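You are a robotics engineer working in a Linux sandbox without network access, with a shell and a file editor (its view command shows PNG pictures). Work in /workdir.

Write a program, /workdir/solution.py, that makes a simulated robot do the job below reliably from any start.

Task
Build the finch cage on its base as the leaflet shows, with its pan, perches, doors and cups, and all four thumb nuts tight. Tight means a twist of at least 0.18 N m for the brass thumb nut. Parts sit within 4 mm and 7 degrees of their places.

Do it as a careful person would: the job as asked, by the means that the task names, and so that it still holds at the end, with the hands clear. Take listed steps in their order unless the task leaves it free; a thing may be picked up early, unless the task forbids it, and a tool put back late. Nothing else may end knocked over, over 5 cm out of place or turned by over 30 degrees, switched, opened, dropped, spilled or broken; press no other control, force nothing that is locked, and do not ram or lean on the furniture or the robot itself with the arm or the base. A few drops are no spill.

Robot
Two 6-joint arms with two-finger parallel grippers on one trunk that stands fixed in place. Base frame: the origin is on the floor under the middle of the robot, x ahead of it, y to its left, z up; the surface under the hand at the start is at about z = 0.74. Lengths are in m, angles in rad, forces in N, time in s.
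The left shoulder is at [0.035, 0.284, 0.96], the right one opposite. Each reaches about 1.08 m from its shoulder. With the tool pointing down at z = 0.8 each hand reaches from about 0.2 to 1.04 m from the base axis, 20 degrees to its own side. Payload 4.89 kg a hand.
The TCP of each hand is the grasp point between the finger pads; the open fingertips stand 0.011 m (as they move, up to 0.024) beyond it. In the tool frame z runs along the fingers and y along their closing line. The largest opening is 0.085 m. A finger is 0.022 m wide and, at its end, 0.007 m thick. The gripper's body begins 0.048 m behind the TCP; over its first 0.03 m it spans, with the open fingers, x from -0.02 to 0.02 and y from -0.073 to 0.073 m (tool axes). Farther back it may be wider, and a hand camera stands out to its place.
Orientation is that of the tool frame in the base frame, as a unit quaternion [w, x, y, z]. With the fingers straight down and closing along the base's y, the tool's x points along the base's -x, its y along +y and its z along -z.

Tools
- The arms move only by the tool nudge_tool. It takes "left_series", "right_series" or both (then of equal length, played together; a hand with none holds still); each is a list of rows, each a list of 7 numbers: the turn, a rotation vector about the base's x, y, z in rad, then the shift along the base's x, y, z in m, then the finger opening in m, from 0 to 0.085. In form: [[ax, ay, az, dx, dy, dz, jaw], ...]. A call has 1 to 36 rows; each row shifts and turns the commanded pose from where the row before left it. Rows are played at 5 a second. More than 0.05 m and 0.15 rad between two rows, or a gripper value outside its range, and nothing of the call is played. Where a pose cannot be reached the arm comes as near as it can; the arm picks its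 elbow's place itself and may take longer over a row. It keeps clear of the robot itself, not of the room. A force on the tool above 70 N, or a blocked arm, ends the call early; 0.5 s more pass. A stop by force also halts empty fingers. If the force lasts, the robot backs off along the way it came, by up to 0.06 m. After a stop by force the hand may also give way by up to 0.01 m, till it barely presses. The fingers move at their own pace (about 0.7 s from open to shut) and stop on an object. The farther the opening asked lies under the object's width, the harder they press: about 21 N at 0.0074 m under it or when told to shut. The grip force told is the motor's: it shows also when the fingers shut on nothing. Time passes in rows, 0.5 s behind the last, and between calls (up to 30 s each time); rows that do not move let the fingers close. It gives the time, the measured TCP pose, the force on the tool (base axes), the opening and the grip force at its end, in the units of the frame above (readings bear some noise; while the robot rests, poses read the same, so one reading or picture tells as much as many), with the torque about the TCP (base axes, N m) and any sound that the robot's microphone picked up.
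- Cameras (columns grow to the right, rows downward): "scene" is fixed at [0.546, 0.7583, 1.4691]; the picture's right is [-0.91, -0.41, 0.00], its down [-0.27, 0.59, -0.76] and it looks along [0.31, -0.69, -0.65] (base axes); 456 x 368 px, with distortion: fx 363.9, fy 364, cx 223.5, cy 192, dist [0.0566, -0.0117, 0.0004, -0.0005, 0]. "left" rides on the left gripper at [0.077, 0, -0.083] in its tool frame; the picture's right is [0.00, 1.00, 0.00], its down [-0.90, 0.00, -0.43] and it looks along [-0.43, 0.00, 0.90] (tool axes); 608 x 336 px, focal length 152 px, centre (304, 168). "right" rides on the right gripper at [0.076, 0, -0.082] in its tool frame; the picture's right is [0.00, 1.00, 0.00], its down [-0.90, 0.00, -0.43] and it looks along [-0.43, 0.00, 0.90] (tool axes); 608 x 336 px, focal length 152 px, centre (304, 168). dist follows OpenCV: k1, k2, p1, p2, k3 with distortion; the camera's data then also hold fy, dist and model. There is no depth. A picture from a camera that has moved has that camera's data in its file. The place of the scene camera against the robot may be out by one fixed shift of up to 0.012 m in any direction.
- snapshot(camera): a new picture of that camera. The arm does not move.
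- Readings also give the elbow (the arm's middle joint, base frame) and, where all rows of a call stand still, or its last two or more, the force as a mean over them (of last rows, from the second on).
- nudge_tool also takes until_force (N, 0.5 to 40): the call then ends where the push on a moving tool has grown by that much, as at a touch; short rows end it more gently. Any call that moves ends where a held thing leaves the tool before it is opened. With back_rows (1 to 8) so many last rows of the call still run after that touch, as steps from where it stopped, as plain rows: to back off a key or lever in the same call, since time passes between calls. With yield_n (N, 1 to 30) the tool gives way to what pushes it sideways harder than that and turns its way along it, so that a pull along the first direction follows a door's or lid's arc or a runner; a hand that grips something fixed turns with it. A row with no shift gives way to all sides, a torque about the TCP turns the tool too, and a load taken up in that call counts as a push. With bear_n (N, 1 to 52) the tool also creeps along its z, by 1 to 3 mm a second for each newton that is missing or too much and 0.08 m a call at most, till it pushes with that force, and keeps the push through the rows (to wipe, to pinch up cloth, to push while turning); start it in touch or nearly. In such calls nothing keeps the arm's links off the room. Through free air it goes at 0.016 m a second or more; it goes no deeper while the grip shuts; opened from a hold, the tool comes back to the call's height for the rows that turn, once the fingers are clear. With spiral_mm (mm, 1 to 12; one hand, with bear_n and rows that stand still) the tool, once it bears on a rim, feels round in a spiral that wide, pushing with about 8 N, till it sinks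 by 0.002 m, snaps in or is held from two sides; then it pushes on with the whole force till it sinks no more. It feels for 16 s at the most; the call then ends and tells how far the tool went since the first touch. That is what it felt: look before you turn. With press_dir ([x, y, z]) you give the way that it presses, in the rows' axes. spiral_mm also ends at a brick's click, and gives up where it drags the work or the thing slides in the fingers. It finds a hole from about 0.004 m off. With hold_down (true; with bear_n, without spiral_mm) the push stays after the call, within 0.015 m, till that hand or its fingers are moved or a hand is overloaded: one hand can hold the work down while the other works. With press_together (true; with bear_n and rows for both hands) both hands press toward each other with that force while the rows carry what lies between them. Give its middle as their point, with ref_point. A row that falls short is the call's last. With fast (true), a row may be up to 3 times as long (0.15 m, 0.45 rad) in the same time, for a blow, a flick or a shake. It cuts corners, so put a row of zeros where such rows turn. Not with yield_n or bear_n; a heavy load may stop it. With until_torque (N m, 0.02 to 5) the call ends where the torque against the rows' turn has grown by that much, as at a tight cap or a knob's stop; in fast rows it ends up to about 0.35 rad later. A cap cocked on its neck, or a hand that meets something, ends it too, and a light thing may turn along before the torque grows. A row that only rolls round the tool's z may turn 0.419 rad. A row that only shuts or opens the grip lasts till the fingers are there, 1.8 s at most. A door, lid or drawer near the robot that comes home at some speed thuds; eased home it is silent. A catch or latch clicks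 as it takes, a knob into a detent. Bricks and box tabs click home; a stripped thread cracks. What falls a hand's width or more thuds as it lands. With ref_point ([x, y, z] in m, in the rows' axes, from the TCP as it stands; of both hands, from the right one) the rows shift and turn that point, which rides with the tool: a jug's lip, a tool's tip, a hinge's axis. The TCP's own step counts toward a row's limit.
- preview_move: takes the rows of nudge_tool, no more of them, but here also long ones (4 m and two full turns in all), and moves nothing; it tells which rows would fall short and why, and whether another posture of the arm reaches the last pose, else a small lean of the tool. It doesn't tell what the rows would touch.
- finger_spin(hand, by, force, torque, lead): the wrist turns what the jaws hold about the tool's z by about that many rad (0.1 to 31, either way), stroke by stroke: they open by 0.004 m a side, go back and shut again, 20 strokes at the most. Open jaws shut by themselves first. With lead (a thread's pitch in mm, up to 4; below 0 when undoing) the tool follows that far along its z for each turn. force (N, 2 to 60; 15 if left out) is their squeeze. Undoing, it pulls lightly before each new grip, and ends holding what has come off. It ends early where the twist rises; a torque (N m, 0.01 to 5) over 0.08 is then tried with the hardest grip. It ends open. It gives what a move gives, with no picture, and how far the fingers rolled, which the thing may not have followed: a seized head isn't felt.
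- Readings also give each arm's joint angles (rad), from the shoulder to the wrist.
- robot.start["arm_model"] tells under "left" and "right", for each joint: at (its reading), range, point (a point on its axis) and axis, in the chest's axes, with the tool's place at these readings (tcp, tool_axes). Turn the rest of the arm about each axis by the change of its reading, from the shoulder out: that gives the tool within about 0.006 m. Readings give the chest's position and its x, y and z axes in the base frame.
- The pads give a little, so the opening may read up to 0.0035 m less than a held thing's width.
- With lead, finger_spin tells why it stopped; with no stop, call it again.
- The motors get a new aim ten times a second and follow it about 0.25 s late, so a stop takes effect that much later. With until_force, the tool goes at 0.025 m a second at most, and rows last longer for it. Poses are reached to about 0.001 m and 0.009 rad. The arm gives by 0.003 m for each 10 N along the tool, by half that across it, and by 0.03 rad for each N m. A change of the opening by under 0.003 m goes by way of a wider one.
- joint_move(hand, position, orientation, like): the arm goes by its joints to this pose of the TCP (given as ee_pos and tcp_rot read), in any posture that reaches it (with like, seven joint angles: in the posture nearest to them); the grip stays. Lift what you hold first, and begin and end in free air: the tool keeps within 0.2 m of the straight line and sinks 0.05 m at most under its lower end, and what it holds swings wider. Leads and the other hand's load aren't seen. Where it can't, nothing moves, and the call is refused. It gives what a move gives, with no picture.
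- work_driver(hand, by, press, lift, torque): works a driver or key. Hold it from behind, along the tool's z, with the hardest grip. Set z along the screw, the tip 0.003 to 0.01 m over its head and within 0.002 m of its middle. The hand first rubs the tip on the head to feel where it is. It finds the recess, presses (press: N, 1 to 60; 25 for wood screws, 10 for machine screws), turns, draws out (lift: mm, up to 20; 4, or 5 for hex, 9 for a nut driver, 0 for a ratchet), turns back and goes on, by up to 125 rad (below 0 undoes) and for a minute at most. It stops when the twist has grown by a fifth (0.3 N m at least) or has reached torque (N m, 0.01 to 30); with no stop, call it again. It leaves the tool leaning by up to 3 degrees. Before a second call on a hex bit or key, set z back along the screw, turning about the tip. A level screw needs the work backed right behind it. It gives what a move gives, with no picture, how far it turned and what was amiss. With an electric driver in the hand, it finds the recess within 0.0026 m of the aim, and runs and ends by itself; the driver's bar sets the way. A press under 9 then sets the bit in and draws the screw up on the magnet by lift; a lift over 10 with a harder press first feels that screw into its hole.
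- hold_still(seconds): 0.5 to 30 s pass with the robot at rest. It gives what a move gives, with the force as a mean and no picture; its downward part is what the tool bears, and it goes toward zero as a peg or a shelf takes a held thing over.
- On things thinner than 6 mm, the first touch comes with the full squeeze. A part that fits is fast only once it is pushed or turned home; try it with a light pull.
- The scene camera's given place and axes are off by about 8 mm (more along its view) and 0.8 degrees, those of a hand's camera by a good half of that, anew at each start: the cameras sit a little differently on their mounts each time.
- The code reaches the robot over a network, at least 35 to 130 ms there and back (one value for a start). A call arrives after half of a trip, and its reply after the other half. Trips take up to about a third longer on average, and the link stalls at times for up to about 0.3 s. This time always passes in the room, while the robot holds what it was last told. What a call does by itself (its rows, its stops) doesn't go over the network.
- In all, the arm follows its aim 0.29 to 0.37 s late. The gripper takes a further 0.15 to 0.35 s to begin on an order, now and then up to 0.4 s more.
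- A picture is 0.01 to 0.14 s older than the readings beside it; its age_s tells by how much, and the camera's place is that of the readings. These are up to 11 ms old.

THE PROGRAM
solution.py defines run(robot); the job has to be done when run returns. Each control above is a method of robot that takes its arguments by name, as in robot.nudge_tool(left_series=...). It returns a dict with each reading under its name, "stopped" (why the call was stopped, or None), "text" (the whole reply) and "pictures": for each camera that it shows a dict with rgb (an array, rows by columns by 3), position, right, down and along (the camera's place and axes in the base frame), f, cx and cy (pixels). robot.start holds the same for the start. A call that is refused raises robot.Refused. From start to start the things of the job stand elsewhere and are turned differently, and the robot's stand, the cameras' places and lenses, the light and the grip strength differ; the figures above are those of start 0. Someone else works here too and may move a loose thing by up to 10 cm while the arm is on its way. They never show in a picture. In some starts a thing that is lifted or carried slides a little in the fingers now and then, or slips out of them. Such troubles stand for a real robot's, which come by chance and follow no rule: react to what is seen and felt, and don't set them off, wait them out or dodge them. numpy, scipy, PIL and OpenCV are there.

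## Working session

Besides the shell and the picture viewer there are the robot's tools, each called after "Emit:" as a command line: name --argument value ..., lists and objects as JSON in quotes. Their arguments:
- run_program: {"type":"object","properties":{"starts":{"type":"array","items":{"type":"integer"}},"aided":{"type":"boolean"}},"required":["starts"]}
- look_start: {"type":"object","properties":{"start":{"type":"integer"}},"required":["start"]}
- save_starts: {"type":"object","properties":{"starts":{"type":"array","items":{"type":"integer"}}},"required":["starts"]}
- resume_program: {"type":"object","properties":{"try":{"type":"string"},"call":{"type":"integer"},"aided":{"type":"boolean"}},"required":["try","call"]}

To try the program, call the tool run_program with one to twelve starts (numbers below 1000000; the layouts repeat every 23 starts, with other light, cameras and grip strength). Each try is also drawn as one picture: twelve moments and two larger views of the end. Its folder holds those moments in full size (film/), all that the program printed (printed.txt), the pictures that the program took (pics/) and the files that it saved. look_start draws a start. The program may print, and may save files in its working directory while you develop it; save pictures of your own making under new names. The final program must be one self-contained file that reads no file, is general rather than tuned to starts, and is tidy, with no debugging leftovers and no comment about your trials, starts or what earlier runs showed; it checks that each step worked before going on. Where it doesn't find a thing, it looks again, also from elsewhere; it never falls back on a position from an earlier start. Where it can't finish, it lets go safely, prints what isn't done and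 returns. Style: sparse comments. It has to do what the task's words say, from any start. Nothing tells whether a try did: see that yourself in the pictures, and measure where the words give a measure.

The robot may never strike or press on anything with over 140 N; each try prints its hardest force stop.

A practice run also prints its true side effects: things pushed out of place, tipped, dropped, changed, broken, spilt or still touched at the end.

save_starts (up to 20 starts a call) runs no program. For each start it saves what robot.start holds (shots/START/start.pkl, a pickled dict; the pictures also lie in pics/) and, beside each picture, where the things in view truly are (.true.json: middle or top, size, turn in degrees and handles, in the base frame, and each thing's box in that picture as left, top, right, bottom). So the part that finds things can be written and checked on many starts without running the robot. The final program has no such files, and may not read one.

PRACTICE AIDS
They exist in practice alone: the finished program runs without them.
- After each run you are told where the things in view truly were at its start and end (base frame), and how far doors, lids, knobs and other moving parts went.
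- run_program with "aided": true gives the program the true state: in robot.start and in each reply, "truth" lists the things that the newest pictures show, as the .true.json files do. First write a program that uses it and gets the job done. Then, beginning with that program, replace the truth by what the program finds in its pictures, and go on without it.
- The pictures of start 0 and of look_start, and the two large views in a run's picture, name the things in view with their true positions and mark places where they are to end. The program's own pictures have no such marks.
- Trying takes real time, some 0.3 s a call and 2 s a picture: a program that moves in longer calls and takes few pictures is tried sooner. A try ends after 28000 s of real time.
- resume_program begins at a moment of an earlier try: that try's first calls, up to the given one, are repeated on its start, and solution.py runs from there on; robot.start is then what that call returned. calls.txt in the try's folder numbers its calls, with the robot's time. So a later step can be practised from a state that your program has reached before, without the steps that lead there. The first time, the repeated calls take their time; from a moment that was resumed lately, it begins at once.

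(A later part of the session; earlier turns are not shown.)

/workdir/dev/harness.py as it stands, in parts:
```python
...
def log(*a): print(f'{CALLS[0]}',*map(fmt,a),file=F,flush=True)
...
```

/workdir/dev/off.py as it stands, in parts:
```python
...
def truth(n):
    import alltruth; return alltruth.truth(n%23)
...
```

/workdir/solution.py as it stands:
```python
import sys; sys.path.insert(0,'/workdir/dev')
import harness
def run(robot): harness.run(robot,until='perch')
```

```bash
cd /workdir/runs; sed -n '/== pan/,$p' 016_start0/log.txt | cut -c1-190 | head -48; echo; sed -n '/== pan/,$p' 016_start6/log.txt | grep -v "  mv" | cut -c1-170
```

```text
52 == pan 70s cpu36
53   mv 103s r 12  [-289.9 -379.6 308.6] e [0.3 0.0 -0.8] 0.21 F [-0.1 0.0 0.4] w85.0 
54   mv 106s l 11  [-170.5 6.8 155.9] e [-1.6 1.0 0.4] 0.20 F [0.0 -0.5 0.3] w85.0 
56   mv 109s l 11  [-132.8 -59.6 139.9] e [0.9 -0.3 1.0] 0.22 F [0.3 -0.3 0.5] w85.0 
57 track pan 0.78[-166,0,12]t1
57 pick pan right 0.52 at[-21.4 0.0 28.6] z[0.3 0.0 -1.0] skew0 open38 world z[0.3 -0.0 -1.0] x[-1.0 -0.0 -0.3]
58   mv 113s l 14  [-290.1 380.9 310.7] e [-1.0 0.5 1.3] 0.37 F [-0.5 -0.2 0.1] w85.0 
59   mv 116s r 12  [-252.9 -1.3 79.1] e [0.4 -1.8 2.1] 0.11 F [-0.5 -0.8 -0.4] w38.0 
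60 confirm 0.78 True 0.59[-166,0,12]t1
61   mv 120s r 11 uf4 [-240.3 -0.1 28.9] e [-0.6 -0.3 -0.0] 0.12 F [-0.7 0.0 0.0] w38.0 
62   mv 121s r 1  [-240.3 -0.1 28.9] e [0.0 0.0 0.0] 0.11 F [0.8 0.2 0.6] w24.0 
63   mv 123s r 5  [-239.3 0.2 69.9] e [1.0 0.3 1.0] 0.11 F [0.4 -0.1 -1.2] w24.0 
64 inhand 1 0.71 0.71 [-1.9 -0.2 1.3] [-0.4 0.3 -0.1]
64 put pan right tool z [0.3 -0.0 -1.0] x [-1.0 0.0 -0.3]
65   mv 124s r 2  [-244.5 0.9 52.2] e [-0.3 0.9 -0.2] 0.41 F [-0.3 1.0 -0.8] w24.0 
66   mv 126s l 8  [-133.0 136.5 208.9] e [1.1 0.8 1.0] 0.29 F [-0.1 -0.6 -0.2] w85.0 
68 inhand 2 0.66 0.66 [1.3 -0.0 -0.7] [-1.5 -0.3 -0.1]
69   mv 128s r 4 uf3 [-234.7 0.7 36.8] e [-0.1 0.4 -0.2] 0.24 F [0.6 0.8 -1.4] w24.0 
70   mv 129s r 1  [-234.5 0.6 36.8] e [0.1 0.3 -0.2] 0.24 F [0.6 0.2 -1.0] w24.0 
71   mv 131s r 9 uf3 [-230.7 0.2 36.3] e [-13.1 -0.1 -0.7] 0.34 F [-1.0 0.1 0.2] w24.0 F!
71 probe 0 -0.05
72   mv 132s r 1  [-235.4 0.2 36.8] e [0.2 0.0 0.5] 0.24 F [0.1 -0.5 -0.7] w24.0 
74 inhand 2 0.57 0.59 [3.2 -0.0 -4.3] [2.0 1.2 0.3]
75   mv 133s r 1  [-231.2 -0.2 35.0] e [-0.5 -0.1 -0.1] 0.14 F [0.7 0.2 -0.4] w24.0 
76   mv 134s r 1  [-230.3 0.2 34.9] e [0.4 0.3 -0.2] 0.19 F [0.6 -0.5 -0.7] w24.0 
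77   mv 135s r 1  [-231.1 -0.3 35.5] e [-0.4 -0.2 0.4] 0.42 F [0.9 -0.4 -0.8] w24.0 
78   mv 136s r 1  [-230.4 0.1 34.9] e [0.3 0.2 -0.2] 0.40 F [0.4 -0.3 -0.2] w24.0 
79   mv 139s r 9 uf3 [-213.8 -0.4 34.8] e [-0.1 -0.3 -0.3] 0.56 F [0.1 0.3 -1.9] w24.0 
79 probe 1 12.86
80   mv 144s r 24 uf4 [-105.0 0.0 34.5] e [-6.3 0.1 0.1] 0.17 F [0.2 -0.1 -0.8] w24.0 F!
81   mv 145s r 2 uf7 [-105.0 0.2 34.4] e [-6.3 0.3 -0.0] 0.17 F [-2.0 0.0 -0.5] w24.0 F!
82   mv 146s r 2 uf10 [-104.7 0.2 34.2] e [-6.0 0.3 -0.2] 0.17 F [-1.7 0.4 -1.1] w24.0 F!
82 left 3.04
83   mv 150s r 13  [-232.1 0.4 34.4] e [-0.4 0.2 0.2] 0.36 F [0.2 -0.1 -0.9] w24.0 
84   mv 151s r 1  [-231.0 -0.1 32.0] e [-0.3 0.0 -0.1] 0.17 F [-0.1 0.7 -0.8] w24.0 
85   mv 153s r 9 uf3 [-213.7 -0.3 31.7] e [-0.0 -0.2 -0.4] 0.17 F [-0.5 -1.5 -0.1] w24.0 
85 probe 2 12.96
86   mv 159s r 24 uf4 [-105.4 -0.2 34.1] e [-6.7 -0.1 1.2] 0.21 F [-0.6 0.2 -0.7] w24.0 F!
87   mv 160s r 2 uf7 [-105.4 0.0 34.1] e [-6.7 0.1 1.2] 0.34 F [-2.1 -0.6 1.1] w24.0 F!
88   mv 161s r 2 uf10 [-105.0 0.0 34.0] e [-6.3 0.1 1.1] 0.79 F [-0.6 0.6 -0.5] w24.0 F!
88 left 3.34
89   mv 164s r 13  [-231.1 0.5 33.8] e [0.6 0.5 -0.2] 0.00 F [0.8 0.5 -0.8] w24.0 
91 inhand 2 0.59 0.59 [-2.0 0.2 -0.2] [-0.2 -0.8 -0.2]
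92   mv 166s r 1  [-232.4 1.1 33.6] e [-0.0 -0.1 0.6] 0.21 F [-0.5 0.4 -0.7] w24.0 
93   mv 167s r 1  [-232.5 1.0 32.7] e [-0.1 -0.2 -0.3] 0.54 F [1.1 0.0 0.1] w24.0 
94   mv 168s r 1  [-232.4 1.2 32.8] e [-0.0 -0.0 -0.2] 0.37 F [-0.3 0.4 0.4] w24.0 
95   mv 169s r 1  [-232.4 0.9 33.0] e [-0.0 -0.3 0.0] 0.41 F [0.7 -1.1 -0.7] w24.0 
96   mv 171s r 9 uf3 [-215.7 1.2 33.2] e [-0.3 -0.1 0.2] 0.34 F [-0.2 -0.8 -0.4] w24.0 

52 == pan 68s cpu37
56 track pan 0.73[-165,0,12]t1
56 pick pan right 0.51 at[-21.4 0.0 28.6] z[0.3 0.0 -1.0] skew0 open38 world z[0.3 -0.0 -1.0] x[-1.0 -0.0 -0.3]
58 confirm 0.73 True 0.72[-165,0,12]t1
62 inhand 1 0.78 0.78 [-0.1 -0.3 0.1] [-0.4 -0.2 -0.0]
62 put pan right tool z [0.3 -0.0 -1.0] x [-1.0 -0.0 -0.3]
66 inhand 2 0.63 0.63 [0.5 -0.0 0.2] [-1.2 0.5 0.0]
68 probe 0 0.05
71 inhand 2 0.70 0.70 [0.1 0.2 -0.9] [1.3 -0.5 0.1]
73 probe 1 12.83
74 left 0.37
78 check pan 0.80 [-0.3 0.0 -1.0] [0.0 -0.4 -0.1]
78 == rear left post 134s cpu37
83 track post 0.74[5,225,72]t0
83 pick post left 1.58 at[7.3 0.0 142.3] z[-0.7 0.0 -0.7] skew0 open34 world z[-0.0 -0.7 -0.7] x[-0.0 -0.7 0.7]
85 confirm 0.74 False 0.29[5,225,72]t0
89 inhand 1 0.16 0.16 [0.1 0.0 -0.6] [0.0 0.1 0.1]
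89 put rear left post left tool z [0.7 0.0 -0.7] x [0.7 0.0 0.7]
94 inhand 2 0.78 0.78 [0.4 0.2 0.0] [1.4 -0.1 -2.5]
100 probe 0 18.04
101 left 1.36
105 check rear left post 0.63 [-0.0 0.3 -0.5] [-0.1 0.3 -1.6]
105 == rear right post 189s cpu39
110 track post 0.66[5,-224,72]t0
110 pick post right 1.63 at[5.2 0.0 143.9] z[-0.5 0.0 -0.9] skew0 open34 world z[0.5 -0.0 -0.9] x[-0.9 0.0 -0.5]
112 confirm 0.66 True 0.74[4,-225,72]t0
116 inhand 1 0.90 0.90 [-0.3 0.6 0.2] [0.9 -0.4 0.5]
116 put rear right post right tool z [0.5 0.0 -0.9] x [-0.9 -0.0 -0.5]
120 inhand 2 0.73 0.73 [0.1 -0.1 0.7] [0.1 0.3 0.1]
123 probe 0 19.15
124 left -0.15
128 check rear right post 0.79 [0.1 0.2 -0.3] [-0.1 -0.2 1.2]
128 == front left post 233s cpu39
133 track post 0.70[5,288,72]t0
133 pick post left 0.66 at[7.9 0.0 116.6] z[-0.8 0.0 -0.6] skew0 open34 world z[0.8 0.0 -0.6] x[-0.6 -0.0 -0.8]
135 confirm 0.70 True 0.74[5,288,72]t0
139 inhand 1 0.86 0.86 [0.0 -0.3 0.1] [-0.0 -1.0 -0.2]
139 put front left post left tool z [0.8 -0.0 -0.7] x [-0.7 0.0 -0.8]
143 inhand 2 0.70 0.70 [-0.7 0.4 0.8] [-1.5 0.9 -1.1]
147 probe 0 18.67
148 left 0.33
152 check front left post 0.76 [0.8 0.3 0.8] [-0.1 -0.1 -1.7]
152 == front right post 273s cpu40
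157 track post 0.68[5,-288,72]t0
157 pick post right 0.65 at[7.9 0.0 116.6] z[-0.8 0.0 -0.6] skew0 open34 world z[0.8 0.0 -0.6] x[-0.6 -0.0 -0.8]
159 confirm 0.68 True 0.77[5,-288,72]t0
163 inhand 1 0.89 0.89 [0.8 -0.3 -0.1] [-0.7 -1.2 0.0]
163 put front right post right tool z [0.7 -0.0 -0.7] x [-0.7 -0.0 -0.7]
167 inhand 2 0.71 0.71 [-0.3 -0.3 0.6] [-0.1 1.3 0.0]
173 probe 0 18.55
174 left -0.05
178 check front right post 0.77 [-0.1 -0.7 0.4] [-0.1 0.0 0.4]
178 == back 321s cpu41
183 track back 0.61[168,333,68]t4
183 pick back left 2.74 at[-44.5 -25.4 110.1] z[0.0 0.5 -0.8] skew0 open28 world z[0.6 0.0 -0.8] x[-0.8 0.0 -0.6]
185 confirm 0.61 True 0.59[167,333,69]t3
189 inhand 1 0.57 0.57 [-0.9 0.2 1.9] [0.9 -0.7 0.4]
189 meet [-206.2 53.3 94.8] [0.7 -0.7 -0.1] at[96.4 0.0 69.0] z[-1.0 0.0 0.0] skew0 open21 world z[0.3 0.4 -0.9] x[0.3 -0.9 -0.3]
193 inhand 2 0.59 0.59 [0.7 0.3 -2.8] [-0.9 0.7 -0.4]
193 meet [-236.2 20.3 95.2] [0.7 -0.7 -0.1] at[0.0 0.0 -2.4] z[0.0 0.0 1.0] skew0 open21 world z[-0.3 0.9 -0.2] x[0.4 0.3 0.9]
198 inhand 2 0.64 0.64 [-0.2 -0.1 0.6] [0.2 -0.0 0.2]
198 meet [-173.6 63.9 119.8] [-0.4 -0.8 -0.5] at[5.1 0.0 -4.7] z[-0.4 0.0 0.9] skew0 open21 world z[0.7 0.7 -0.1] x[0.5 -0.4 0.8]
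203 inhand 2 0.63 0.63 [-0.1 0.2 -0.8] [-0.2 0.2 0.2]
205 inhand 3 0.62 0.62 [-1.2 0.4 0.6] [0.1 0.5 0.2]
211 inhand 2 0.61 0.61 [-0.5 1.1 -2.1] [-1.3 0.1 0.5]
212 meet [-246.3 -39.4 119.6] [0.7 0.7 -0.1] at[-44.5 -27.0 109.2] z[0.0 0.6 -0.8] skew0 open35 world z[-0.3 -0.8 -0.5] x[-0.9 0.1 0.4]
216 inhand 2 0.55 0.55 [0.2 0.1 1.7] [0.0 -0.3 0.0]
216 meet [-246.1 -39.9 119.6] [0.7 0.7 -0.1] at[-44.5 -27.0 109.2] z[0.0 0.6 -0.8] skew0 open35 world z[-0.3 -0.8 -0.5] x[-0.9 0.1 0.4]
218 inhand 3 0.60 0.60 [0.2 -0.0 -0.5] [-0.0 0.1 -0.1]
224 inhand 2 0.61 0.61 [1.2 -0.3 -0.9] [0.3 -0.9 0.0]
225 put back left tool z [0.6 0.0 -0.8] x [-0.8 -0.0 -0.6]
229 inhand 2 0.60 0.60 [0.9 -0.2 1.1] [-0.1 -0.6 0.0]
232 probe 0 13.05
233 left -0.35
237 check back 0.67 [0.8 0.6 -0.5] [0.3 0.4 0.6]
237 == front 437s cpu52
242 track front 0.66[92,333,69]t3
242 pick front left 0.69 at[0.0 23.1 52.4] z[0.0 -0.5 -0.9] skew0 open50 world z[0.5 0.0 -0.9] x[-0.9 0.0 -0.5]
244 confirm 0.66 True 0.69[92,333,69]t3
248 inhand 1 0.65 0.65 [-1.0 0.3 -0.7] [-0.3 -0.2 -0.3]
248 put front left tool z [0.5 -0.0 -0.9] x [-0.9 -0.0 -0.5]
252 inhand 2 0.59 0.59 [0.6 0.2 0.9] [-0.1 -0.4 0.1]
258 probe 0 13.76
259 left 0.24
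263 check front 0.50 [0.8 0.0 0.3] [-0.1 -0.1 0.2]
263 == left end 481s cpu53
268 track end 0.68[-101,259,41]t67
268 near 0.69[-101,259,41]t67 0.40[-138,296,41]t49
268 pick end left 1.22 at[-5.1 0.0 142.7] z[0.4 0.0 -0.9] skew0 open21 world z[0.9 -0.3 -0.3] x[-0.4 -0.8 -0.4]
270 confirm 0.68 True 0.58[-101,259,41]t67
274 inhand 1 0.67 0.67 [0.6 0.6 -0.6] [0.9 -0.2 -0.1]
274 put left end left tool z [0.4 0.0 -0.9] x [-0.9 -0.0 -0.4]
278 inhand 2 0.71 0.71 [0.2 0.1 0.9] [-0.2 0.0 -0.0]
284 probe 0 13.60
285 left 0.60
289 check left end 0.73 [1.1 -0.1 0.2] [-0.4 -0.2 0.2]
289 == right end 531s cpu56
294 track end 0.82[-140,-434,30]t65
294 near 0.82[-140,-434,30]t65 0.49[-159,-462,15]t90
294 pick end right 0.71 at[5.1 0.0 142.7] z[-0.4 0.0 -0.9] skew0 open21 world z[0.8 0.5 -0.4] x[-0.6 0.8 -0.2]
297 confirm 0.82 True 0.79[-140,-434,30]t65
301 inhand 1 0.67 0.67 [-0.1 0.1 -0.5] [0.1 0.2 -0.8]
301 put right end right tool z [0.4 -0.0 -0.9] x [-0.9 0.0 -0.4]
305 inhand 2 0.64 0.64 [-0.8 0.3 0.6] [-0.2 -0.4 0.8]
310 probe 0 13.10
311 left 0.70
315 check right end 0.78 [0.4 0.2 -0.5] [0.0 0.1 -0.5]
315 == left perch 588s cpu59
315 END 588s cpu59 mem294 missing ['left perch', 'right perch']
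```

```bash
cd /workdir/runs && head -5 016_start0/calls.txt | cut -c1-200; python3 - <<'E'
import glob,os,re,numpy as np
for r in ('016_start0','016_start2','016_start6','016_start8','015_start23'):
    fs=sorted(glob.glob(r+'/pics/*.png'),key=lambda f:int(os.path.basename(f).split('_')[0]))
    t=[os.path.getmtime(f) for f in fs]; t0=os.path.getmtime(r+'/solution.py')
    print(r,len(fs),[(os.path.basename(f)[:-4],int(x-t0)) for f,x in list(zip(fs,t))[::max(1,len(fs)//12)]], int(os.path.getmtime(r+'/log.txt')-t0), int(os.path.getmtime(r+'/film.png')-t0))
E
grep -c snapshot 016_start*/calls.txt; tail -qn1 016_start*/log.txt
```

```text
1 0.1 s snapshot
2 0.1 s snapshot
3 1.9 s nudge_tool
4 2.0 s snapshot
5 3.9 s nudge_tool
016_start0 203 [('000_scene', -1797952941), ('032_left', -1797952941), ('079_right', -1797952941), ('192_right', -1797952941), ('291_right', -1797952941), ('388_right', -1797952941), ('478_left', -1797952941), ('578_right', -1797952941), ('684_right', -1797952941), ('802_right', -1797952941), ('910_right', -1797952941), ('1032_right', -1797952941), ('1157_right', -1797952941)] 3926 -1797952941
016_start2 233 [('000_scene', -1797952940), ('041_right', -1797952940), ('106_right', -1797952940), ('198_right', -1797952940), ('281_right', -1797952940), ('359_left', -1797952940), ('444_left', -1797952940), ('552_right', -1797952940), ('603_right', -1797952940), ('647_right', -1797952940), ('688_left', -1797952940), ('728_right', -1797952940), ('767_right', -1797952940)] 2027 -1797952940
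016_start6 117 [('000_scene', -1797952941), ('015_left', -1797952941), ('038_right', -1797952941), ('060_right', -1797952941), ('086_right', -1797952941), ('125_left', -1797952941), ('153_right', -1797952941), ('183_right', -1797952941), ('214_left', -1797952941), ('239_right', -1797952941), ('265_right', -1797952941), ('300_left', -1797952941), ('329_right', -1797952941)] 1012 -1797952941
016_start8 133 [('000_scene', -1797952941), ('020_left', -1797952941), ('048_right', -1797952941), ('080_left', -1797952941), ('121_right', -1797952941), ('156_left', -1797952941), ('193_right', -1797952941), ('273_left', -1797952941), ('310_left', -1797952941), ('351_left', -1797952941), ('385_left', -1797952941), ('419_left', -1797952941), ('459_right', -1797952941)] 1199 -1797952941
015_start23 29 [('000_scene', -1797951359), ('000_right', -1797951359), ('002_right', -1797951359), ('006_right', -1797951359), ('012_left', -1797951359), ('017_left', -1797951359), ('022_left', -1797951359), ('027_left', -1797951359), ('032_left', -1797951359), ('038_right', -1797951359), ('043_right', -1797951359), ('048_right', -1797951359), ('053_right', -1797951359), ('058_right', -1797951359), ('063_right', -1797951359)] 117 -1797951359
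016_start0/calls.txt:200
016_start2/calls.txt:230
016_start6/calls.txt:114
016_start8/calls.txt:130
1150 END 1630s cpu62 mem296 missing ['rear left post', 'rear right post']
722 END 1169s cpu136 mem294 missing ['left end', 'left perch']
315 END 588s cpu59 mem294 missing ['left perch', 'right perch']
414 END 689s cpu55 mem297 missing ['left perch', 'right perch']
```

```bash
cd /workdir/runs && sed -n '/== rear left post/,$p' 016_start0/log.txt | cut -c1-150 | head -42; tail -c 600 016_start0/truth.txt; echo; sed -n '/== rear right post/,/== front left/p' 016_start8/log.txt | grep -v "  mv" | cut -c1-150 | head -50
```

```text
433 == rear left post 499s cpu46
434   mv 502s r 12  [-291.4 -379.3 310.2] e [-1.2 0.3 0.8] 0.29 F [0.3 -0.1 0.1] w35.8 
435   mv 506s l 12  [-72.0 257.7 140.6] e [0.1 0.5 0.9] 0.21 F [0.5 0.9 -0.4] w85.0 
437   mv 512s l 26  [-63.0 229.2 109.6] e [0.4 0.7 -0.8] 0.19 F [0.1 -0.2 -0.4] w85.0 
438 track post 0.67[5,224,72]t0
438 pick post left 1.58 at[5.9 0.0 133.4] z[-0.6 0.0 -0.8] skew0 open34 world z[-0.0 -0.6 -0.8] x[-0.0 -0.8 0.6]
439   mv 521s l 36  [5.1 259.4 174.5] e [-1.1 0.6 -0.3] 0.15 F [0.2 0.0 -0.7] w34.6 
440 confirm 0.67 False 0.23[5,224,72]t0
441   mv 524s l 11 uf4 [4.5 229.2 133.5] e [-1.0 -1.0 -0.3] 0.20 F [0.2 -0.5 0.9] w34.6 
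442   mv 526s l 1  [4.7 229.4 133.6] e [0.2 0.2 0.1] 0.48 F [0.5 -1.0 -0.2] w19.7 
443   mv 527s l 5  [5.1 229.0 173.3] e [0.4 -0.4 -0.3] 0.00 F [-0.5 0.2 -1.8] w19.7 
444 inhand 1 0.19 0.19 [0.7 0.4 0.1] [0.6 -0.1 1.5]
444 put rear left post left tool z [0.6 -0.0 -0.8] x [0.8 0.0 0.6]
446   mv 537s l 38  [59.1 100.0 346.7] e [-0.1 0.3 0.9] 0.39 F [0.2 0.9 -0.7] w19.7 
447   mv 540s r 13  [53.9 -35.8 387.9] e [1.0 -1.3 -0.2] 0.50 F [-0.2 0.0 0.5] w35.8 
449 inhand 2 0.78 0.78 [1.1 0.8 -2.5] [-1.6 -0.3 -1.0]
450   mv 542s l 5 uf3 [59.7 100.1 324.9] e [-0.1 -0.1 -0.2] 0.47 F [-0.2 -0.1 -0.5] w19.7 
451   mv 543s l 1  [59.8 100.0 324.5] e [0.0 -0.2 -0.6] 0.21 F [-0.2 0.9 -0.4] w19.7 
452   mv 544s l 1  [59.8 100.0 325.3] e [0.0 -0.2 0.2] 0.21 F [-0.1 0.5 -1.2] w19.7 
453   mv 547s l 12 uf3 [59.9 100.3 302.7] e [0.1 0.1 0.6] 0.49 F [0.0 -1.4 -0.3] w19.7 
453 probe 0 18.43
454   mv 554s l 30 uf4 [60.2 100.4 163.6] e [0.5 0.2 6.8] 0.26 F [0.7 0.1 1.4] w19.7 F!
455   mv 555s l 2 uf7 [59.9 100.3 163.6] e [0.2 0.1 6.8] 0.48 F [0.6 -0.8 1.0] w19.7 F!
456   mv 556s l 2 uf10 [60.2 100.2 163.5] e [0.5 0.0 6.7] 0.33 F [0.7 0.5 10.7] w19.7 
456 left 3.67
457   mv 560s l 17  [60.1 100.2 319.6] e [-0.2 0.0 -6.5] 0.63 F [-0.3 -0.8 -1.8] w19.7 
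459 inhand 2 0.76 0.76 [1.0 0.1 -0.9] [-0.7 -0.3 0.2]
460   mv 561s l 1  [60.3 99.8 323.6] e [-0.6 -0.4 -0.2] 0.16 F [-0.2 -0.3 0.5] w19.7 
461   mv 562s l 1  [61.3 100.2 324.4] e [0.4 0.0 0.6] 0.16 F [0.4 0.0 -0.2] w19.7 
462   mv 563s l 1  [61.1 100.7 324.2] e [0.2 0.5 0.4] 0.23 F [0.1 -0.2 0.9] w19.7 
463   mv 564s l 1  [60.4 99.9 323.1] e [-0.5 -0.3 -0.7] 0.39 F [1.0 -0.6 0.3] w19.7 
464   mv 568s l 12 uf3 [60.0 99.3 301.2] e [-0.9 -0.9 0.4] 0.30 F [-1.2 -1.3 -0.6] w19.7 
464 probe 1 18.62
465   mv 574s l 30 uf4 [60.3 100.2 163.6] e [0.2 0.0 8.1] 0.35 F [-0.2 -0.8 0.8] w19.7 F!
466   mv 575s l 2 uf7 [60.2 99.7 163.6] e [0.1 -0.5 8.1] 0.23 F [-0.2 -0.1 0.8] w19.7 F!
467   mv 576s l 2 uf10 [60.0 99.7 163.3] e [-0.1 -0.5 7.8] 0.66 F [0.1 0.4 1.2] w19.7 F!
467 left 4.78
468   mv 581s l 17  [60.7 99.7 324.3] e [0.6 0.0 -0.5] 0.11 F [-0.4 0.4 -0.7] w19.7 
469   mv 582s l 1  [57.4 99.9 324.6] e [-0.5 -0.2 0.8] 0.20 F [0.4 -1.1 0.2] w19.7 
470   mv 583s l 1  [57.6 99.9 324.5] e [-0.3 -0.2 0.7] 0.16 F [0.5 0.5 1.7] w19.7 
471   mv 584s l 1  [57.6 99.8 324.4] e [-0.3 -0.3 0.6] 0.42 F [-1.1 -0.1 4.5] w19.7 
472   mv 584s l 1  [58.2 99.6 324.3] e [0.3 -0.5 0.5] 0.28 F [-0.8 0.1 4.5] w19.7 
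15, -0.288, 0.824], -90.0, 0), ('cage front', [1.002, 0.332, 0.821], -90.0, 5), ('cage back', [1.07, 0.332, 0.82], 90.0, 5), ('ringed cage end', [0.72, 0.413, 0.768], 7.0, 50), ('yellow seed cup', [0.915, 0.466, 0.759], 16.0, 0), ('sliding mesh door', [0.77, 0.305, 0.763], 76.0, 91), ('wooden perch', [0.755, -0.266, 0.769], 1.0, 90), ('ringed cage end', [0.724, -0.376, 0.772], 4.0, 68), ('blue water cup', [0.87, -0.399, 0.771], -101.0, 0), ('sliding mesh door', [0.835, 0.276, 0.765], -70.0, 90), ('wooden perch', [0.82, -0.266, 0.769], 0.0, 90), ('cage roof', [1.044, -0.376, 0.776], -82.0, 0)]

109 == rear right post 189s cpu38
114 track post 0.71[5,-225,72]t0
114 pick post right 1.22 at[8.9 0.0 115.2] z[-0.9 0.0 -0.5] skew0 open34 world z[0.9 0.0 -0.5] x[-0.5 -0.0 -0.9]
116 confirm 0.71 True 0.89[5,-225,72]t0
120 inhand 1 0.84 0.84 [0.3 -0.4 1.3] [-0.3 -0.1 0.2]
120 put rear right post right tool z [-0.0 0.9 -0.5] x [0.0 -0.5 -0.9]
124 inhand 2 0.78 0.78 [2.8 -0.9 -1.1] [2.1 0.3 1.3]
124 TROUBLE the post has shifted in the fingers
124 == rear right post 217s cpu39
124 meet [-228.7 2.7 117.4] [0.8 0.3 -0.5] at[18.6 0.0 31.7] z[-0.9 0.0 -0.5] skew0 open34 world z[0.5 -0.8 -0.2] x[0.7 0.3 0.6]
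129 inhand 2 0.65 0.65 [-1.7 -0.1 0.3] [1.4 -0.1 1.0]
129 meet [-227.5 -1.2 116.0] [0.8 0.3 -0.5] at[18.6 0.0 31.7] z[-0.9 0.0 -0.5] skew0 open34 world z[0.5 -0.8 -0.2] x[0.7 0.3 0.6]
131 inhand 3 0.69 0.69 [-1.4 0.3 -0.8] [0.4 0.0 0.1]
137 inhand 2 0.76 0.76 [-2.1 0.6 -0.1] [-1.3 -0.0 -0.6]
138 meet [-204.1 6.4 87.5] [0.8 -0.3 -0.5] at[7.3 0.0 117.3] z[-0.7 0.0 -0.7] skew0 open34 world z[0.2 0.7 -0.7] x[0.2 0.7 0.7]
142 inhand 2 0.72 0.72 [0.9 -0.6 0.4] [0.5 -0.1 0.5]
142 meet [-204.5 6.1 86.7] [0.8 -0.3 -0.5] at[7.3 0.0 117.3] z[-0.7 0.0 -0.7] skew0 open34 world z[0.2 0.7 -0.7] x[0.2 0.7 0.7]
145 inhand 3 0.69 0.69 [-0.3 0.1 -0.0] [1.0 0.3 0.5]
151 inhand 2 0.77 0.77 [-1.4 0.8 1.6] [1.0 -0.2 -1.6]
152 put rear right post right tool z [0.7 -0.0 -0.7] x [0.7 -0.0 0.7]
157 inhand 2 0.71 0.71 [-0.4 0.4 -0.4] [-1.0 -0.4 -2.0]
160 probe 0 3.41
163 inhand 2 0.66 0.66 [0.0 -0.1 0.4] [-1.1 -0.4 0.4]
167 probe 1 0.33
173 probe 2 3.62
176 inhand 2 0.65 0.65 [-0.2 0.2 -0.2] [0.3 0.2 -0.0]
181 probe 3 3.35
187 probe 4 2.75
190 inhand 2 0.65 0.65 [0.3 0.0 -0.1] [0.5 -0.1 -0.2]
193 probe 5 1.05
199 probe 6 0.25
202 inhand 2 0.65 0.65 [-0.3 0.0 -0.1] [-2.3 -0.3 1.7]
206 probe 7 3.64
209 probe 8 0.54
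212 inhand 2 0.67 0.67 [-0.2 0.0 -0.0] [1.2 0.2 -1.0]
217 probe 9 0.29
223 probe 10 3.39
226 inhand 2 0.59 0.59 [-5.4 0.5 0.2] [2.8 0.5 -2.0]
231 probe 11 7.71
237 probe 12 4.81
240 inhand 2 0.78 0.78 [2.8 -0.2 1.7] [-4.3 0.3 4.0]
241 TROUBLE the rear right post would not go in
241 == rear right post 374s cpu43
241 put rear right post right tool z [0.7 0.1 -0.7] x [0.7 -0.0 0.7]
246 inhand 2 0.62 0.62 [3.0 -0.2 -0.7] [2.5 0.3 0.5]
249 probe 0 1.62
252 inhand 2 0.68 0.68 [0.6 -0.3 -1.1] [1.3 -0.1 -0.2]
257 probe 1 19.26
259 left 0.14
263 check rear right post 0.80 [-0.4 0.0 0.6] [0.1 0.6 -0.9]
```

```bash
cd /workdir/runs && python3 - <<'E'
import ast
last=None
for l in open('016_start2/truth.txt'):
    n,r=l.split(' ',1); r=ast.literal_eval(r)
    p=[x[1] for x in r if 'pan' in x[0]]
    if p and p!=last: print(n,p); last=p
E
sed -n '/== back/,$p' 016_start2/log.txt | grep -v "  mv" | cut -c1-170 | head -90
```

```text
1 [[0.695, -0.05, 0.763]]
61 [[0.695, -0.049, 0.803]]
63 [[0.69, -0.051, 0.787]]
67 [[0.7, -0.051, 0.771]]
68 [[0.7, -0.052, 0.77]]
69 [[0.701, -0.052, 0.771]]
72 [[0.703, -0.052, 0.77]]
73 [[0.7, -0.052, 0.77]]
76 [[0.7, -0.053, 0.773]]
77 [[0.7, -0.054, 0.773]]
78 [[0.7, -0.052, 0.772]]
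79 [[0.7, -0.054, 0.773]]
80 [[0.712, -0.053, 0.772]]
81 [[0.699, -0.053, 0.772]]
82 [[0.701, -0.053, 0.769]]
83 [[0.7, -0.053, 0.769]]
84 [[0.7, -0.053, 0.77]]
85 [[0.7, -0.054, 0.769]]
86 [[0.702, -0.053, 0.769]]
87 [[0.699, -0.053, 0.769]]
90 [[0.699, -0.051, 0.771]]
91 [[0.7, -0.052, 0.77]]
92 [[0.699, -0.05, 0.771]]
93 [[0.7, -0.052, 0.771]]
94 [[0.702, -0.052, 0.77]]
95 [[0.699, -0.052, 0.77]]
96 [[0.699, -0.055, 0.771]]
97 [[0.7, -0.054, 0.771]]
99 [[0.699, -0.054, 0.771]]
100 [[0.703, -0.054, 0.77]]
101 [[0.699, -0.054, 0.77]]
104 [[0.7, -0.051, 0.772]]
105 [[0.703, -0.052, 0.771]]
106 [[0.699, -0.051, 0.772]]
107 [[0.699, -0.055, 0.768]]
108 [[0.699, -0.055, 0.769]]
109 [[0.7, -0.055, 0.769]]
111 [[0.703, -0.055, 0.769]]
112 [[0.699, -0.055, 0.769]]
115 [[0.699, -0.051, 0.769]]
116 [[0.7, -0.052, 0.77]]
117 [[0.7, -0.051, 0.769]]
118 [[0.699, -0.052, 0.768]]
119 [[0.702, -0.052, 0.769]]
120 [[0.698, -0.052, 0.769]]
121 [[0.7, -0.055, 0.773]]
122 [[0.7, -0.055, 0.772]]
123 [[0.699, -0.055, 0.772]]
124 [[0.7, -0.055, 0.773]]
125 [[0.708, -0.055, 0.772]]
126 [[0.698, -0.055, 0.772]]
129 [[0.7, -0.053, 0.775]]
130 [[0.7, -0.053, 0.774]]
131 [[0.7, -0.053, 0.775]]
132 [[0.716, -0.052, 0.773]]
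133 [[0.828, -0.052, 0.771]]
134 [[0.828, -0.052, 0.769]]
160 [[0.827, -0.052, 0.769]]
191 [[0.828, -0.054, 0.769]]
284 [[0.828, -0.053, 0.769]]
327 [[0.83, -0.072, 0.769]]
331 [[0.83, -0.073, 0.769]]
360 [[0.831, -0.073, 0.769]]
290 == back 442s cpu44
295 track back 0.65[167,331,69]t5
295 pick back left 1.17 at[-44.5 -23.8 110.8] z[0.0 0.5 -0.9] skew0 open35 world z[0.5 -0.0 -0.9] x[-0.9 0.0 -0.5]
297 confirm 0.65 True 0.60[167,331,69]t5
301 inhand 1 0.73 0.73 [0.6 -0.3 -0.2] [-0.1 0.3 -0.1]
301 put back left tool z [0.5 -0.0 -0.9] x [-0.9 -0.0 -0.5]
305 inhand 2 0.58 0.58 [0.2 -0.1 1.5] [0.1 -0.8 0.1]
308 probe 0 2.02
311 inhand 2 0.60 0.60 [-0.0 -0.3 -0.2] [-0.9 -0.2 0.1]
316 probe 1 12.28
317 left 0.62
321 check back 0.65 [0.4 -0.1 -0.9] [0.3 0.2 0.6]
321 == front 494s cpu46
326 track front 0.67[93,331,69]t5
326 pick front left 0.46 at[0.0 24.8 51.7] z[0.0 -0.6 -0.8] skew0 open50 world z[0.6 0.0 -0.8] x[-0.8 -0.0 -0.6]
328 confirm 0.67 True 0.40[93,331,69]t4
330 TROUBLE the fingers did not get hold of the front
330 == front 510s cpu47
334 track front 0.43[92,330,70]t4
334 near 0.65[93,312,70]t5 0.62[241,330,50]t73
334 pick front left 0.83 at[5.1 0.0 142.7] z[-0.4 0.0 -0.9] skew0 open21 world z[0.1 -0.4 -0.9] x[-0.0 -0.9 0.4]
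336 confirm 0.65 True 0.74[93,312,70]t6
340 inhand 1 0.65 0.65 [0.6 0.9 0.0] [-0.6 1.0 -0.4]
340 put front left tool z [0.0 -0.4 -0.9] x [-0.0 -0.9 0.4]
344 inhand 2 0.63 0.63 [-0.5 1.2 0.1] [1.4 -0.9 0.5]
350 probe 0 6.56
353 inhand 2 0.60 0.60 [0.3 -0.5 -0.5] [-0.8 -4.6 -0.4]
358 probe 1 1.76
362 probe 2 1.76
365 inhand 2 0.67 0.67 [0.2 -0.0 -0.1] [0.2 -1.9 0.1]
370 probe 3 -0.10
373 probe 4 0.20
376 inhand 2 0.65 0.65 [0.2 -0.2 0.2] [-0.1 -0.5 -0.1]
381 probe 5 -0.23
387 probe 6 0.27
390 inhand 2 0.59 0.59 [-0.7 -0.4 0.0] [0.2 -0.1 1.1]
394 probe 7 1.10
400 probe 8 1.20
403 inhand 2 0.59 0.59 [-0.4 -0.5 0.3] [0.1 -0.2 0.4]
405 probe 9 1.75
408 probe 10 2.35
411 inhand 2 0.57 0.57 [0.8 0.2 -0.7] [-0.3 -1.2 -0.7]
413 probe 11 0.61
419 probe 12 0.91
422 inhand 2 0.61 0.61 [-0.0 -0.0 -0.2] [0.1 -0.8 0.5]
423 TROUBLE the front would not go in
423 == front 613s cpu54
423 put front left tool z [-0.0 -0.5 -0.8] x [0.0 -0.8 0.5]
428 inhand 2 0.61 0.61 [-0.4 0.0 0.8] [0.5 -0.1 -0.2]
434 probe 0 1.61
437 inhand 2 0.60 0.60 [0.6 -0.1 -0.7] [-0.2 -0.8 0.1]
442 probe 1 0.23
448 probe 2 0.93
451 inhand 2 0.62 0.62 [0.0 -0.2 -0.2] [-0.6 -0.8 -0.4]
456 probe 3 0.55
462 probe 4 1.15
465 inhand 2 0.59 0.59 [-0.6 -0.1 0.3] [0.6 -0.3 1.4]
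470 probe 5 1.75
476 probe 6 2.85
479 inhand 2 0.61 0.61 [0.3 0.2 -0.2] [0.1 -1.2 -0.4]
484 probe 7 1.56
490 probe 8 2.26
493 inhand 2 0.62 0.62 [0.3 -0.3 -0.1] [-0.2 -1.0 -0.0]
495 probe 9 1.16
501 probe 10 12.16
503 left 0.94
507 check front 0.48 [-2.6 -0.1 0.7] [0.1 -0.1 -0.3]
507 == left end 705s cpu58
512 track end 0.27[-79,-507,28]t54
512 near 0.69[-76,-521,27]t58 0.48[-178,-700,47]t121
512 pick end right 0.62 at[5.1 0.0 142.7] z[-0.4 0.0 -0.9] skew0 open21 world z[0.4 0.8 -0.5] x[-0.9 0.3 -0.2]
514 confirm 0.69 True 0.74[-76,-521,26]t58
518 inhand 1 0.75 0.75 [-0.1 -0.3 -0.9] [-0.7 -0.2 -0.7]
518 put right end right tool z [0.4 -0.0 -0.9] x [-0.9 0.0 -0.4]
522 inhand 2 0.64 0.64 [-0.6 0.6 -1.4] [0.0 0.3 0.2]
525 probe 0 12.88
528 left 2.22
532 check right end 0.47 [0.1 1.9 -0.3] [-0.8 0.1 2.0]
532 == left end 757s cpu60
537 track end 0.31[149,-421,7]t90
537 near 0.47[250,-355,35]t57 0.46[237,-408,-3]t88
541 track end 0.34[249,-356,35]t57
541 near 0.48[231,-428,34]t107 0.45[228,-400,3]t91
545 track end 0.26[231,-428,35]t107
545 near 0.48[264,-347,26]t80 0.41[193,-418,14]t89
549 track end 0.25[264,-348,25]t80
549 near 0.47[222,-408,12]t90 0.46[324,-457,38]t73
553 track end 0.38[221,-409,14]t90
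553 near 0.42[214,-404,21]t88 0.38[202,-439,5]t88
553 pick end right 6.98 at[-70.4 0.0 69.0] z[1.0 0.0 0.0] skew24 open21 world z[0.5 -0.6 -0.6] x[-0.8 -0.6 -0.0]
```

```bash
cd /workdir/runs && awk '$1>=321 && $1<=331' 016_start2/log.txt | cut -c1-190;  awk '$1>=186 && $1<=192' 016_start2/log.txt | cut -c1-190; grep stock 016_start2/log.txt | cut -c1-200; sed -n '/== pan/,/== rear left/p' 016_start2/log.txt | grep -v "  mv" | cut -c1-100 | head -32
```

```text
321 check back 0.65 [0.4 -0.1 -0.9] [0.3 0.2 0.6]
321 == front 494s cpu46
322   mv 497s r 9  [-240.5 -329.4 309.6] e [-0.6 0.5 0.2] 0.24 F [-0.6 -0.9 0.1] w31.0  NOTE hardest press of base, trunk or arm so far: 51 N
323   mv 500s l 10  [41.9 333.4 174.4] e [-1.1 0.3 -0.6] 0.17 F [-0.1 -0.3 -0.8] w32.6  NOTE hardest press of base, trunk or arm so far: 51 N
325   mv 503s l 12  [5.8 332.2 146.0] e [0.6 -0.2 -0.3] 0.48 F [0.3 -0.5 -0.2] w32.6  NOTE hardest press of base, trunk or arm so far: 51 N
326 track front 0.67[93,331,69]t5
326 pick front left 0.46 at[0.0 24.8 51.7] z[0.0 -0.6 -0.8] skew0 open50 world z[0.6 0.0 -0.8] x[-0.8 -0.0 -0.6]
327   mv 507s l 14  [37.8 336.6 91.1] e [-0.2 5.9 2.5] 2.96 F [-1.5 16.1 2.6] w50.1  NOTE hardest press of base, trunk or arm so far: 51 N
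328 confirm 0.67 True 0.40[93,331,69]t4
329   mv 508s l 11 uf4 [38.6 337.2 90.0] e [-31.2 6.2 39.9] 4.36 F [1.5 6.7 -0.8] w50.1 F! NOTE hardest press of base, trunk or arm so far: 51 N
330   mv 510s l 1  [38.0 338.9 91.4] e [0.2 2.3 0.3] 0.28 F [1.7 9.9 1.0] w50.1  NOTE hardest press of base, trunk or arm so far: 51 N
330 TROUBLE the fingers did not get hold of the front
330 == front 510s cpu47
331   mv 511s l 3  [43.1 327.0 175.5] e [-0.6 -4.0 0.4] 1.33 F [0.1 0.7 -0.4] w50.1  NOTE hardest press of base, trunk or arm so far: 51 N
187 check rear right post 0.82 [-0.6 -0.1 0.2] [0.0 0.7 -5.7]
187 == front left post 300s cpu41
188   mv 303s r 10  [-241.0 -329.9 308.9] e [-1.1 0.0 -0.5] 0.42 F [0.3 -0.7 -0.8] w31.6 
189   mv 306s l 11  [-57.7 279.3 118.3] e [-0.4 -0.7 -0.0] 0.09 F [0.7 -0.6 0.7] w31.8 
191   mv 310s l 15  [0.6 225.6 118.5] e [-0.3 1.3 0.2] 0.37 F [0.3 1.0 -0.5] w31.8  NOTE the left forearm leant on something, up to 51 N NOTE hardest press of base, trunk or arm so far: 51 N
192 track post 0.73[7,286,72]t0
192 pick post left 0.65 at[7.9 0.0 116.6] z[-0.8 0.0 -0.6] skew0 open34 world z[0.8 0.0 -0.6] x[-0.6 -0.0 -0.8]
52 stock pan 0.75[-165,0,12]t1 0.48[169,-408,10]t0
52 stock post 0.74[5,225,72]t0 0.71[5,-225,72]t0 0.70[5,-287,72]t0 0.68[5,287,72]t0 0.44[211,-465,-2]t90
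52 stock roof 0.80[202,-390,7]t0 0.49[227,334,7]t0
52 stock door 0.69[-127,254,22]t90 0.58[-83,446,12]t41 0.36[-150,275,12]t67
52 stock end 0.74[-81,-505,27]t58 0.48[150,-417,9]t90 0.48[219,-365,5]t91
52 stock yellow cup 0.62[211,331,20]t1 0.44[233,341,17]t72
52 stock blue cup 0.44[28,-164,19]t71 0.04[-51,633,5]t72
52 stock thumb nut 0.83[-89,150,9]t1 0.77[-49,306,8]t0 0.75[-136,194,8]t0 0.74[-211,-267,8]t1 0.49[236,349,8]t0
52 == pan 71s cpu37
56 track pan 0.76[-165,0,12]t1
56 pick pan right 0.51 at[-21.4 0.0 28.6] z[0.3 0.0 -1.0] skew0 open38 world z[0.3 0.0 -1.0] x[-1.0 
58 confirm 0.76 True 0.66[-165,0,12]t1
62 inhand 1 0.71 0.71 [-2.0 0.2 1.3] [-1.0 0.3 -0.8]
62 put pan right tool z [0.3 -0.0 -1.0] x [-1.0 0.0 -0.3]
66 inhand 2 0.66 0.66 [2.4 0.6 -1.5] [-0.7 -0.1 0.5]
72 probe 0 -1.10
75 inhand 2 0.68 0.68 [-0.5 -0.0 -0.0] [0.0 0.3 -1.0]
80 probe 1 8.38
86 probe 2 -1.52
89 inhand 2 0.68 0.68 [-0.2 -0.4 -0.1] [-0.1 0.1 -0.0]
94 probe 3 -1.31
100 probe 4 -1.11
103 inhand 2 0.68 0.68 [-0.2 0.4 -0.3] [-0.1 -0.0 -0.0]
105 probe 5 -0.89
111 probe 6 -0.90
114 inhand 2 0.68 0.68 [-0.0 -0.1 0.2] [0.1 0.2 -0.1]
119 probe 7 -1.40
125 probe 8 4.10
128 inhand 2 0.67 0.67 [-0.1 -0.3 -0.2] [-0.1 0.3 0.2]
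132 probe 9 12.45
133 left 0.26
137 check pan 0.73 [-2.3 -1.3 -0.6] [0.2 -0.5 -0.3]
137 == rear left post 191s cpu38
```

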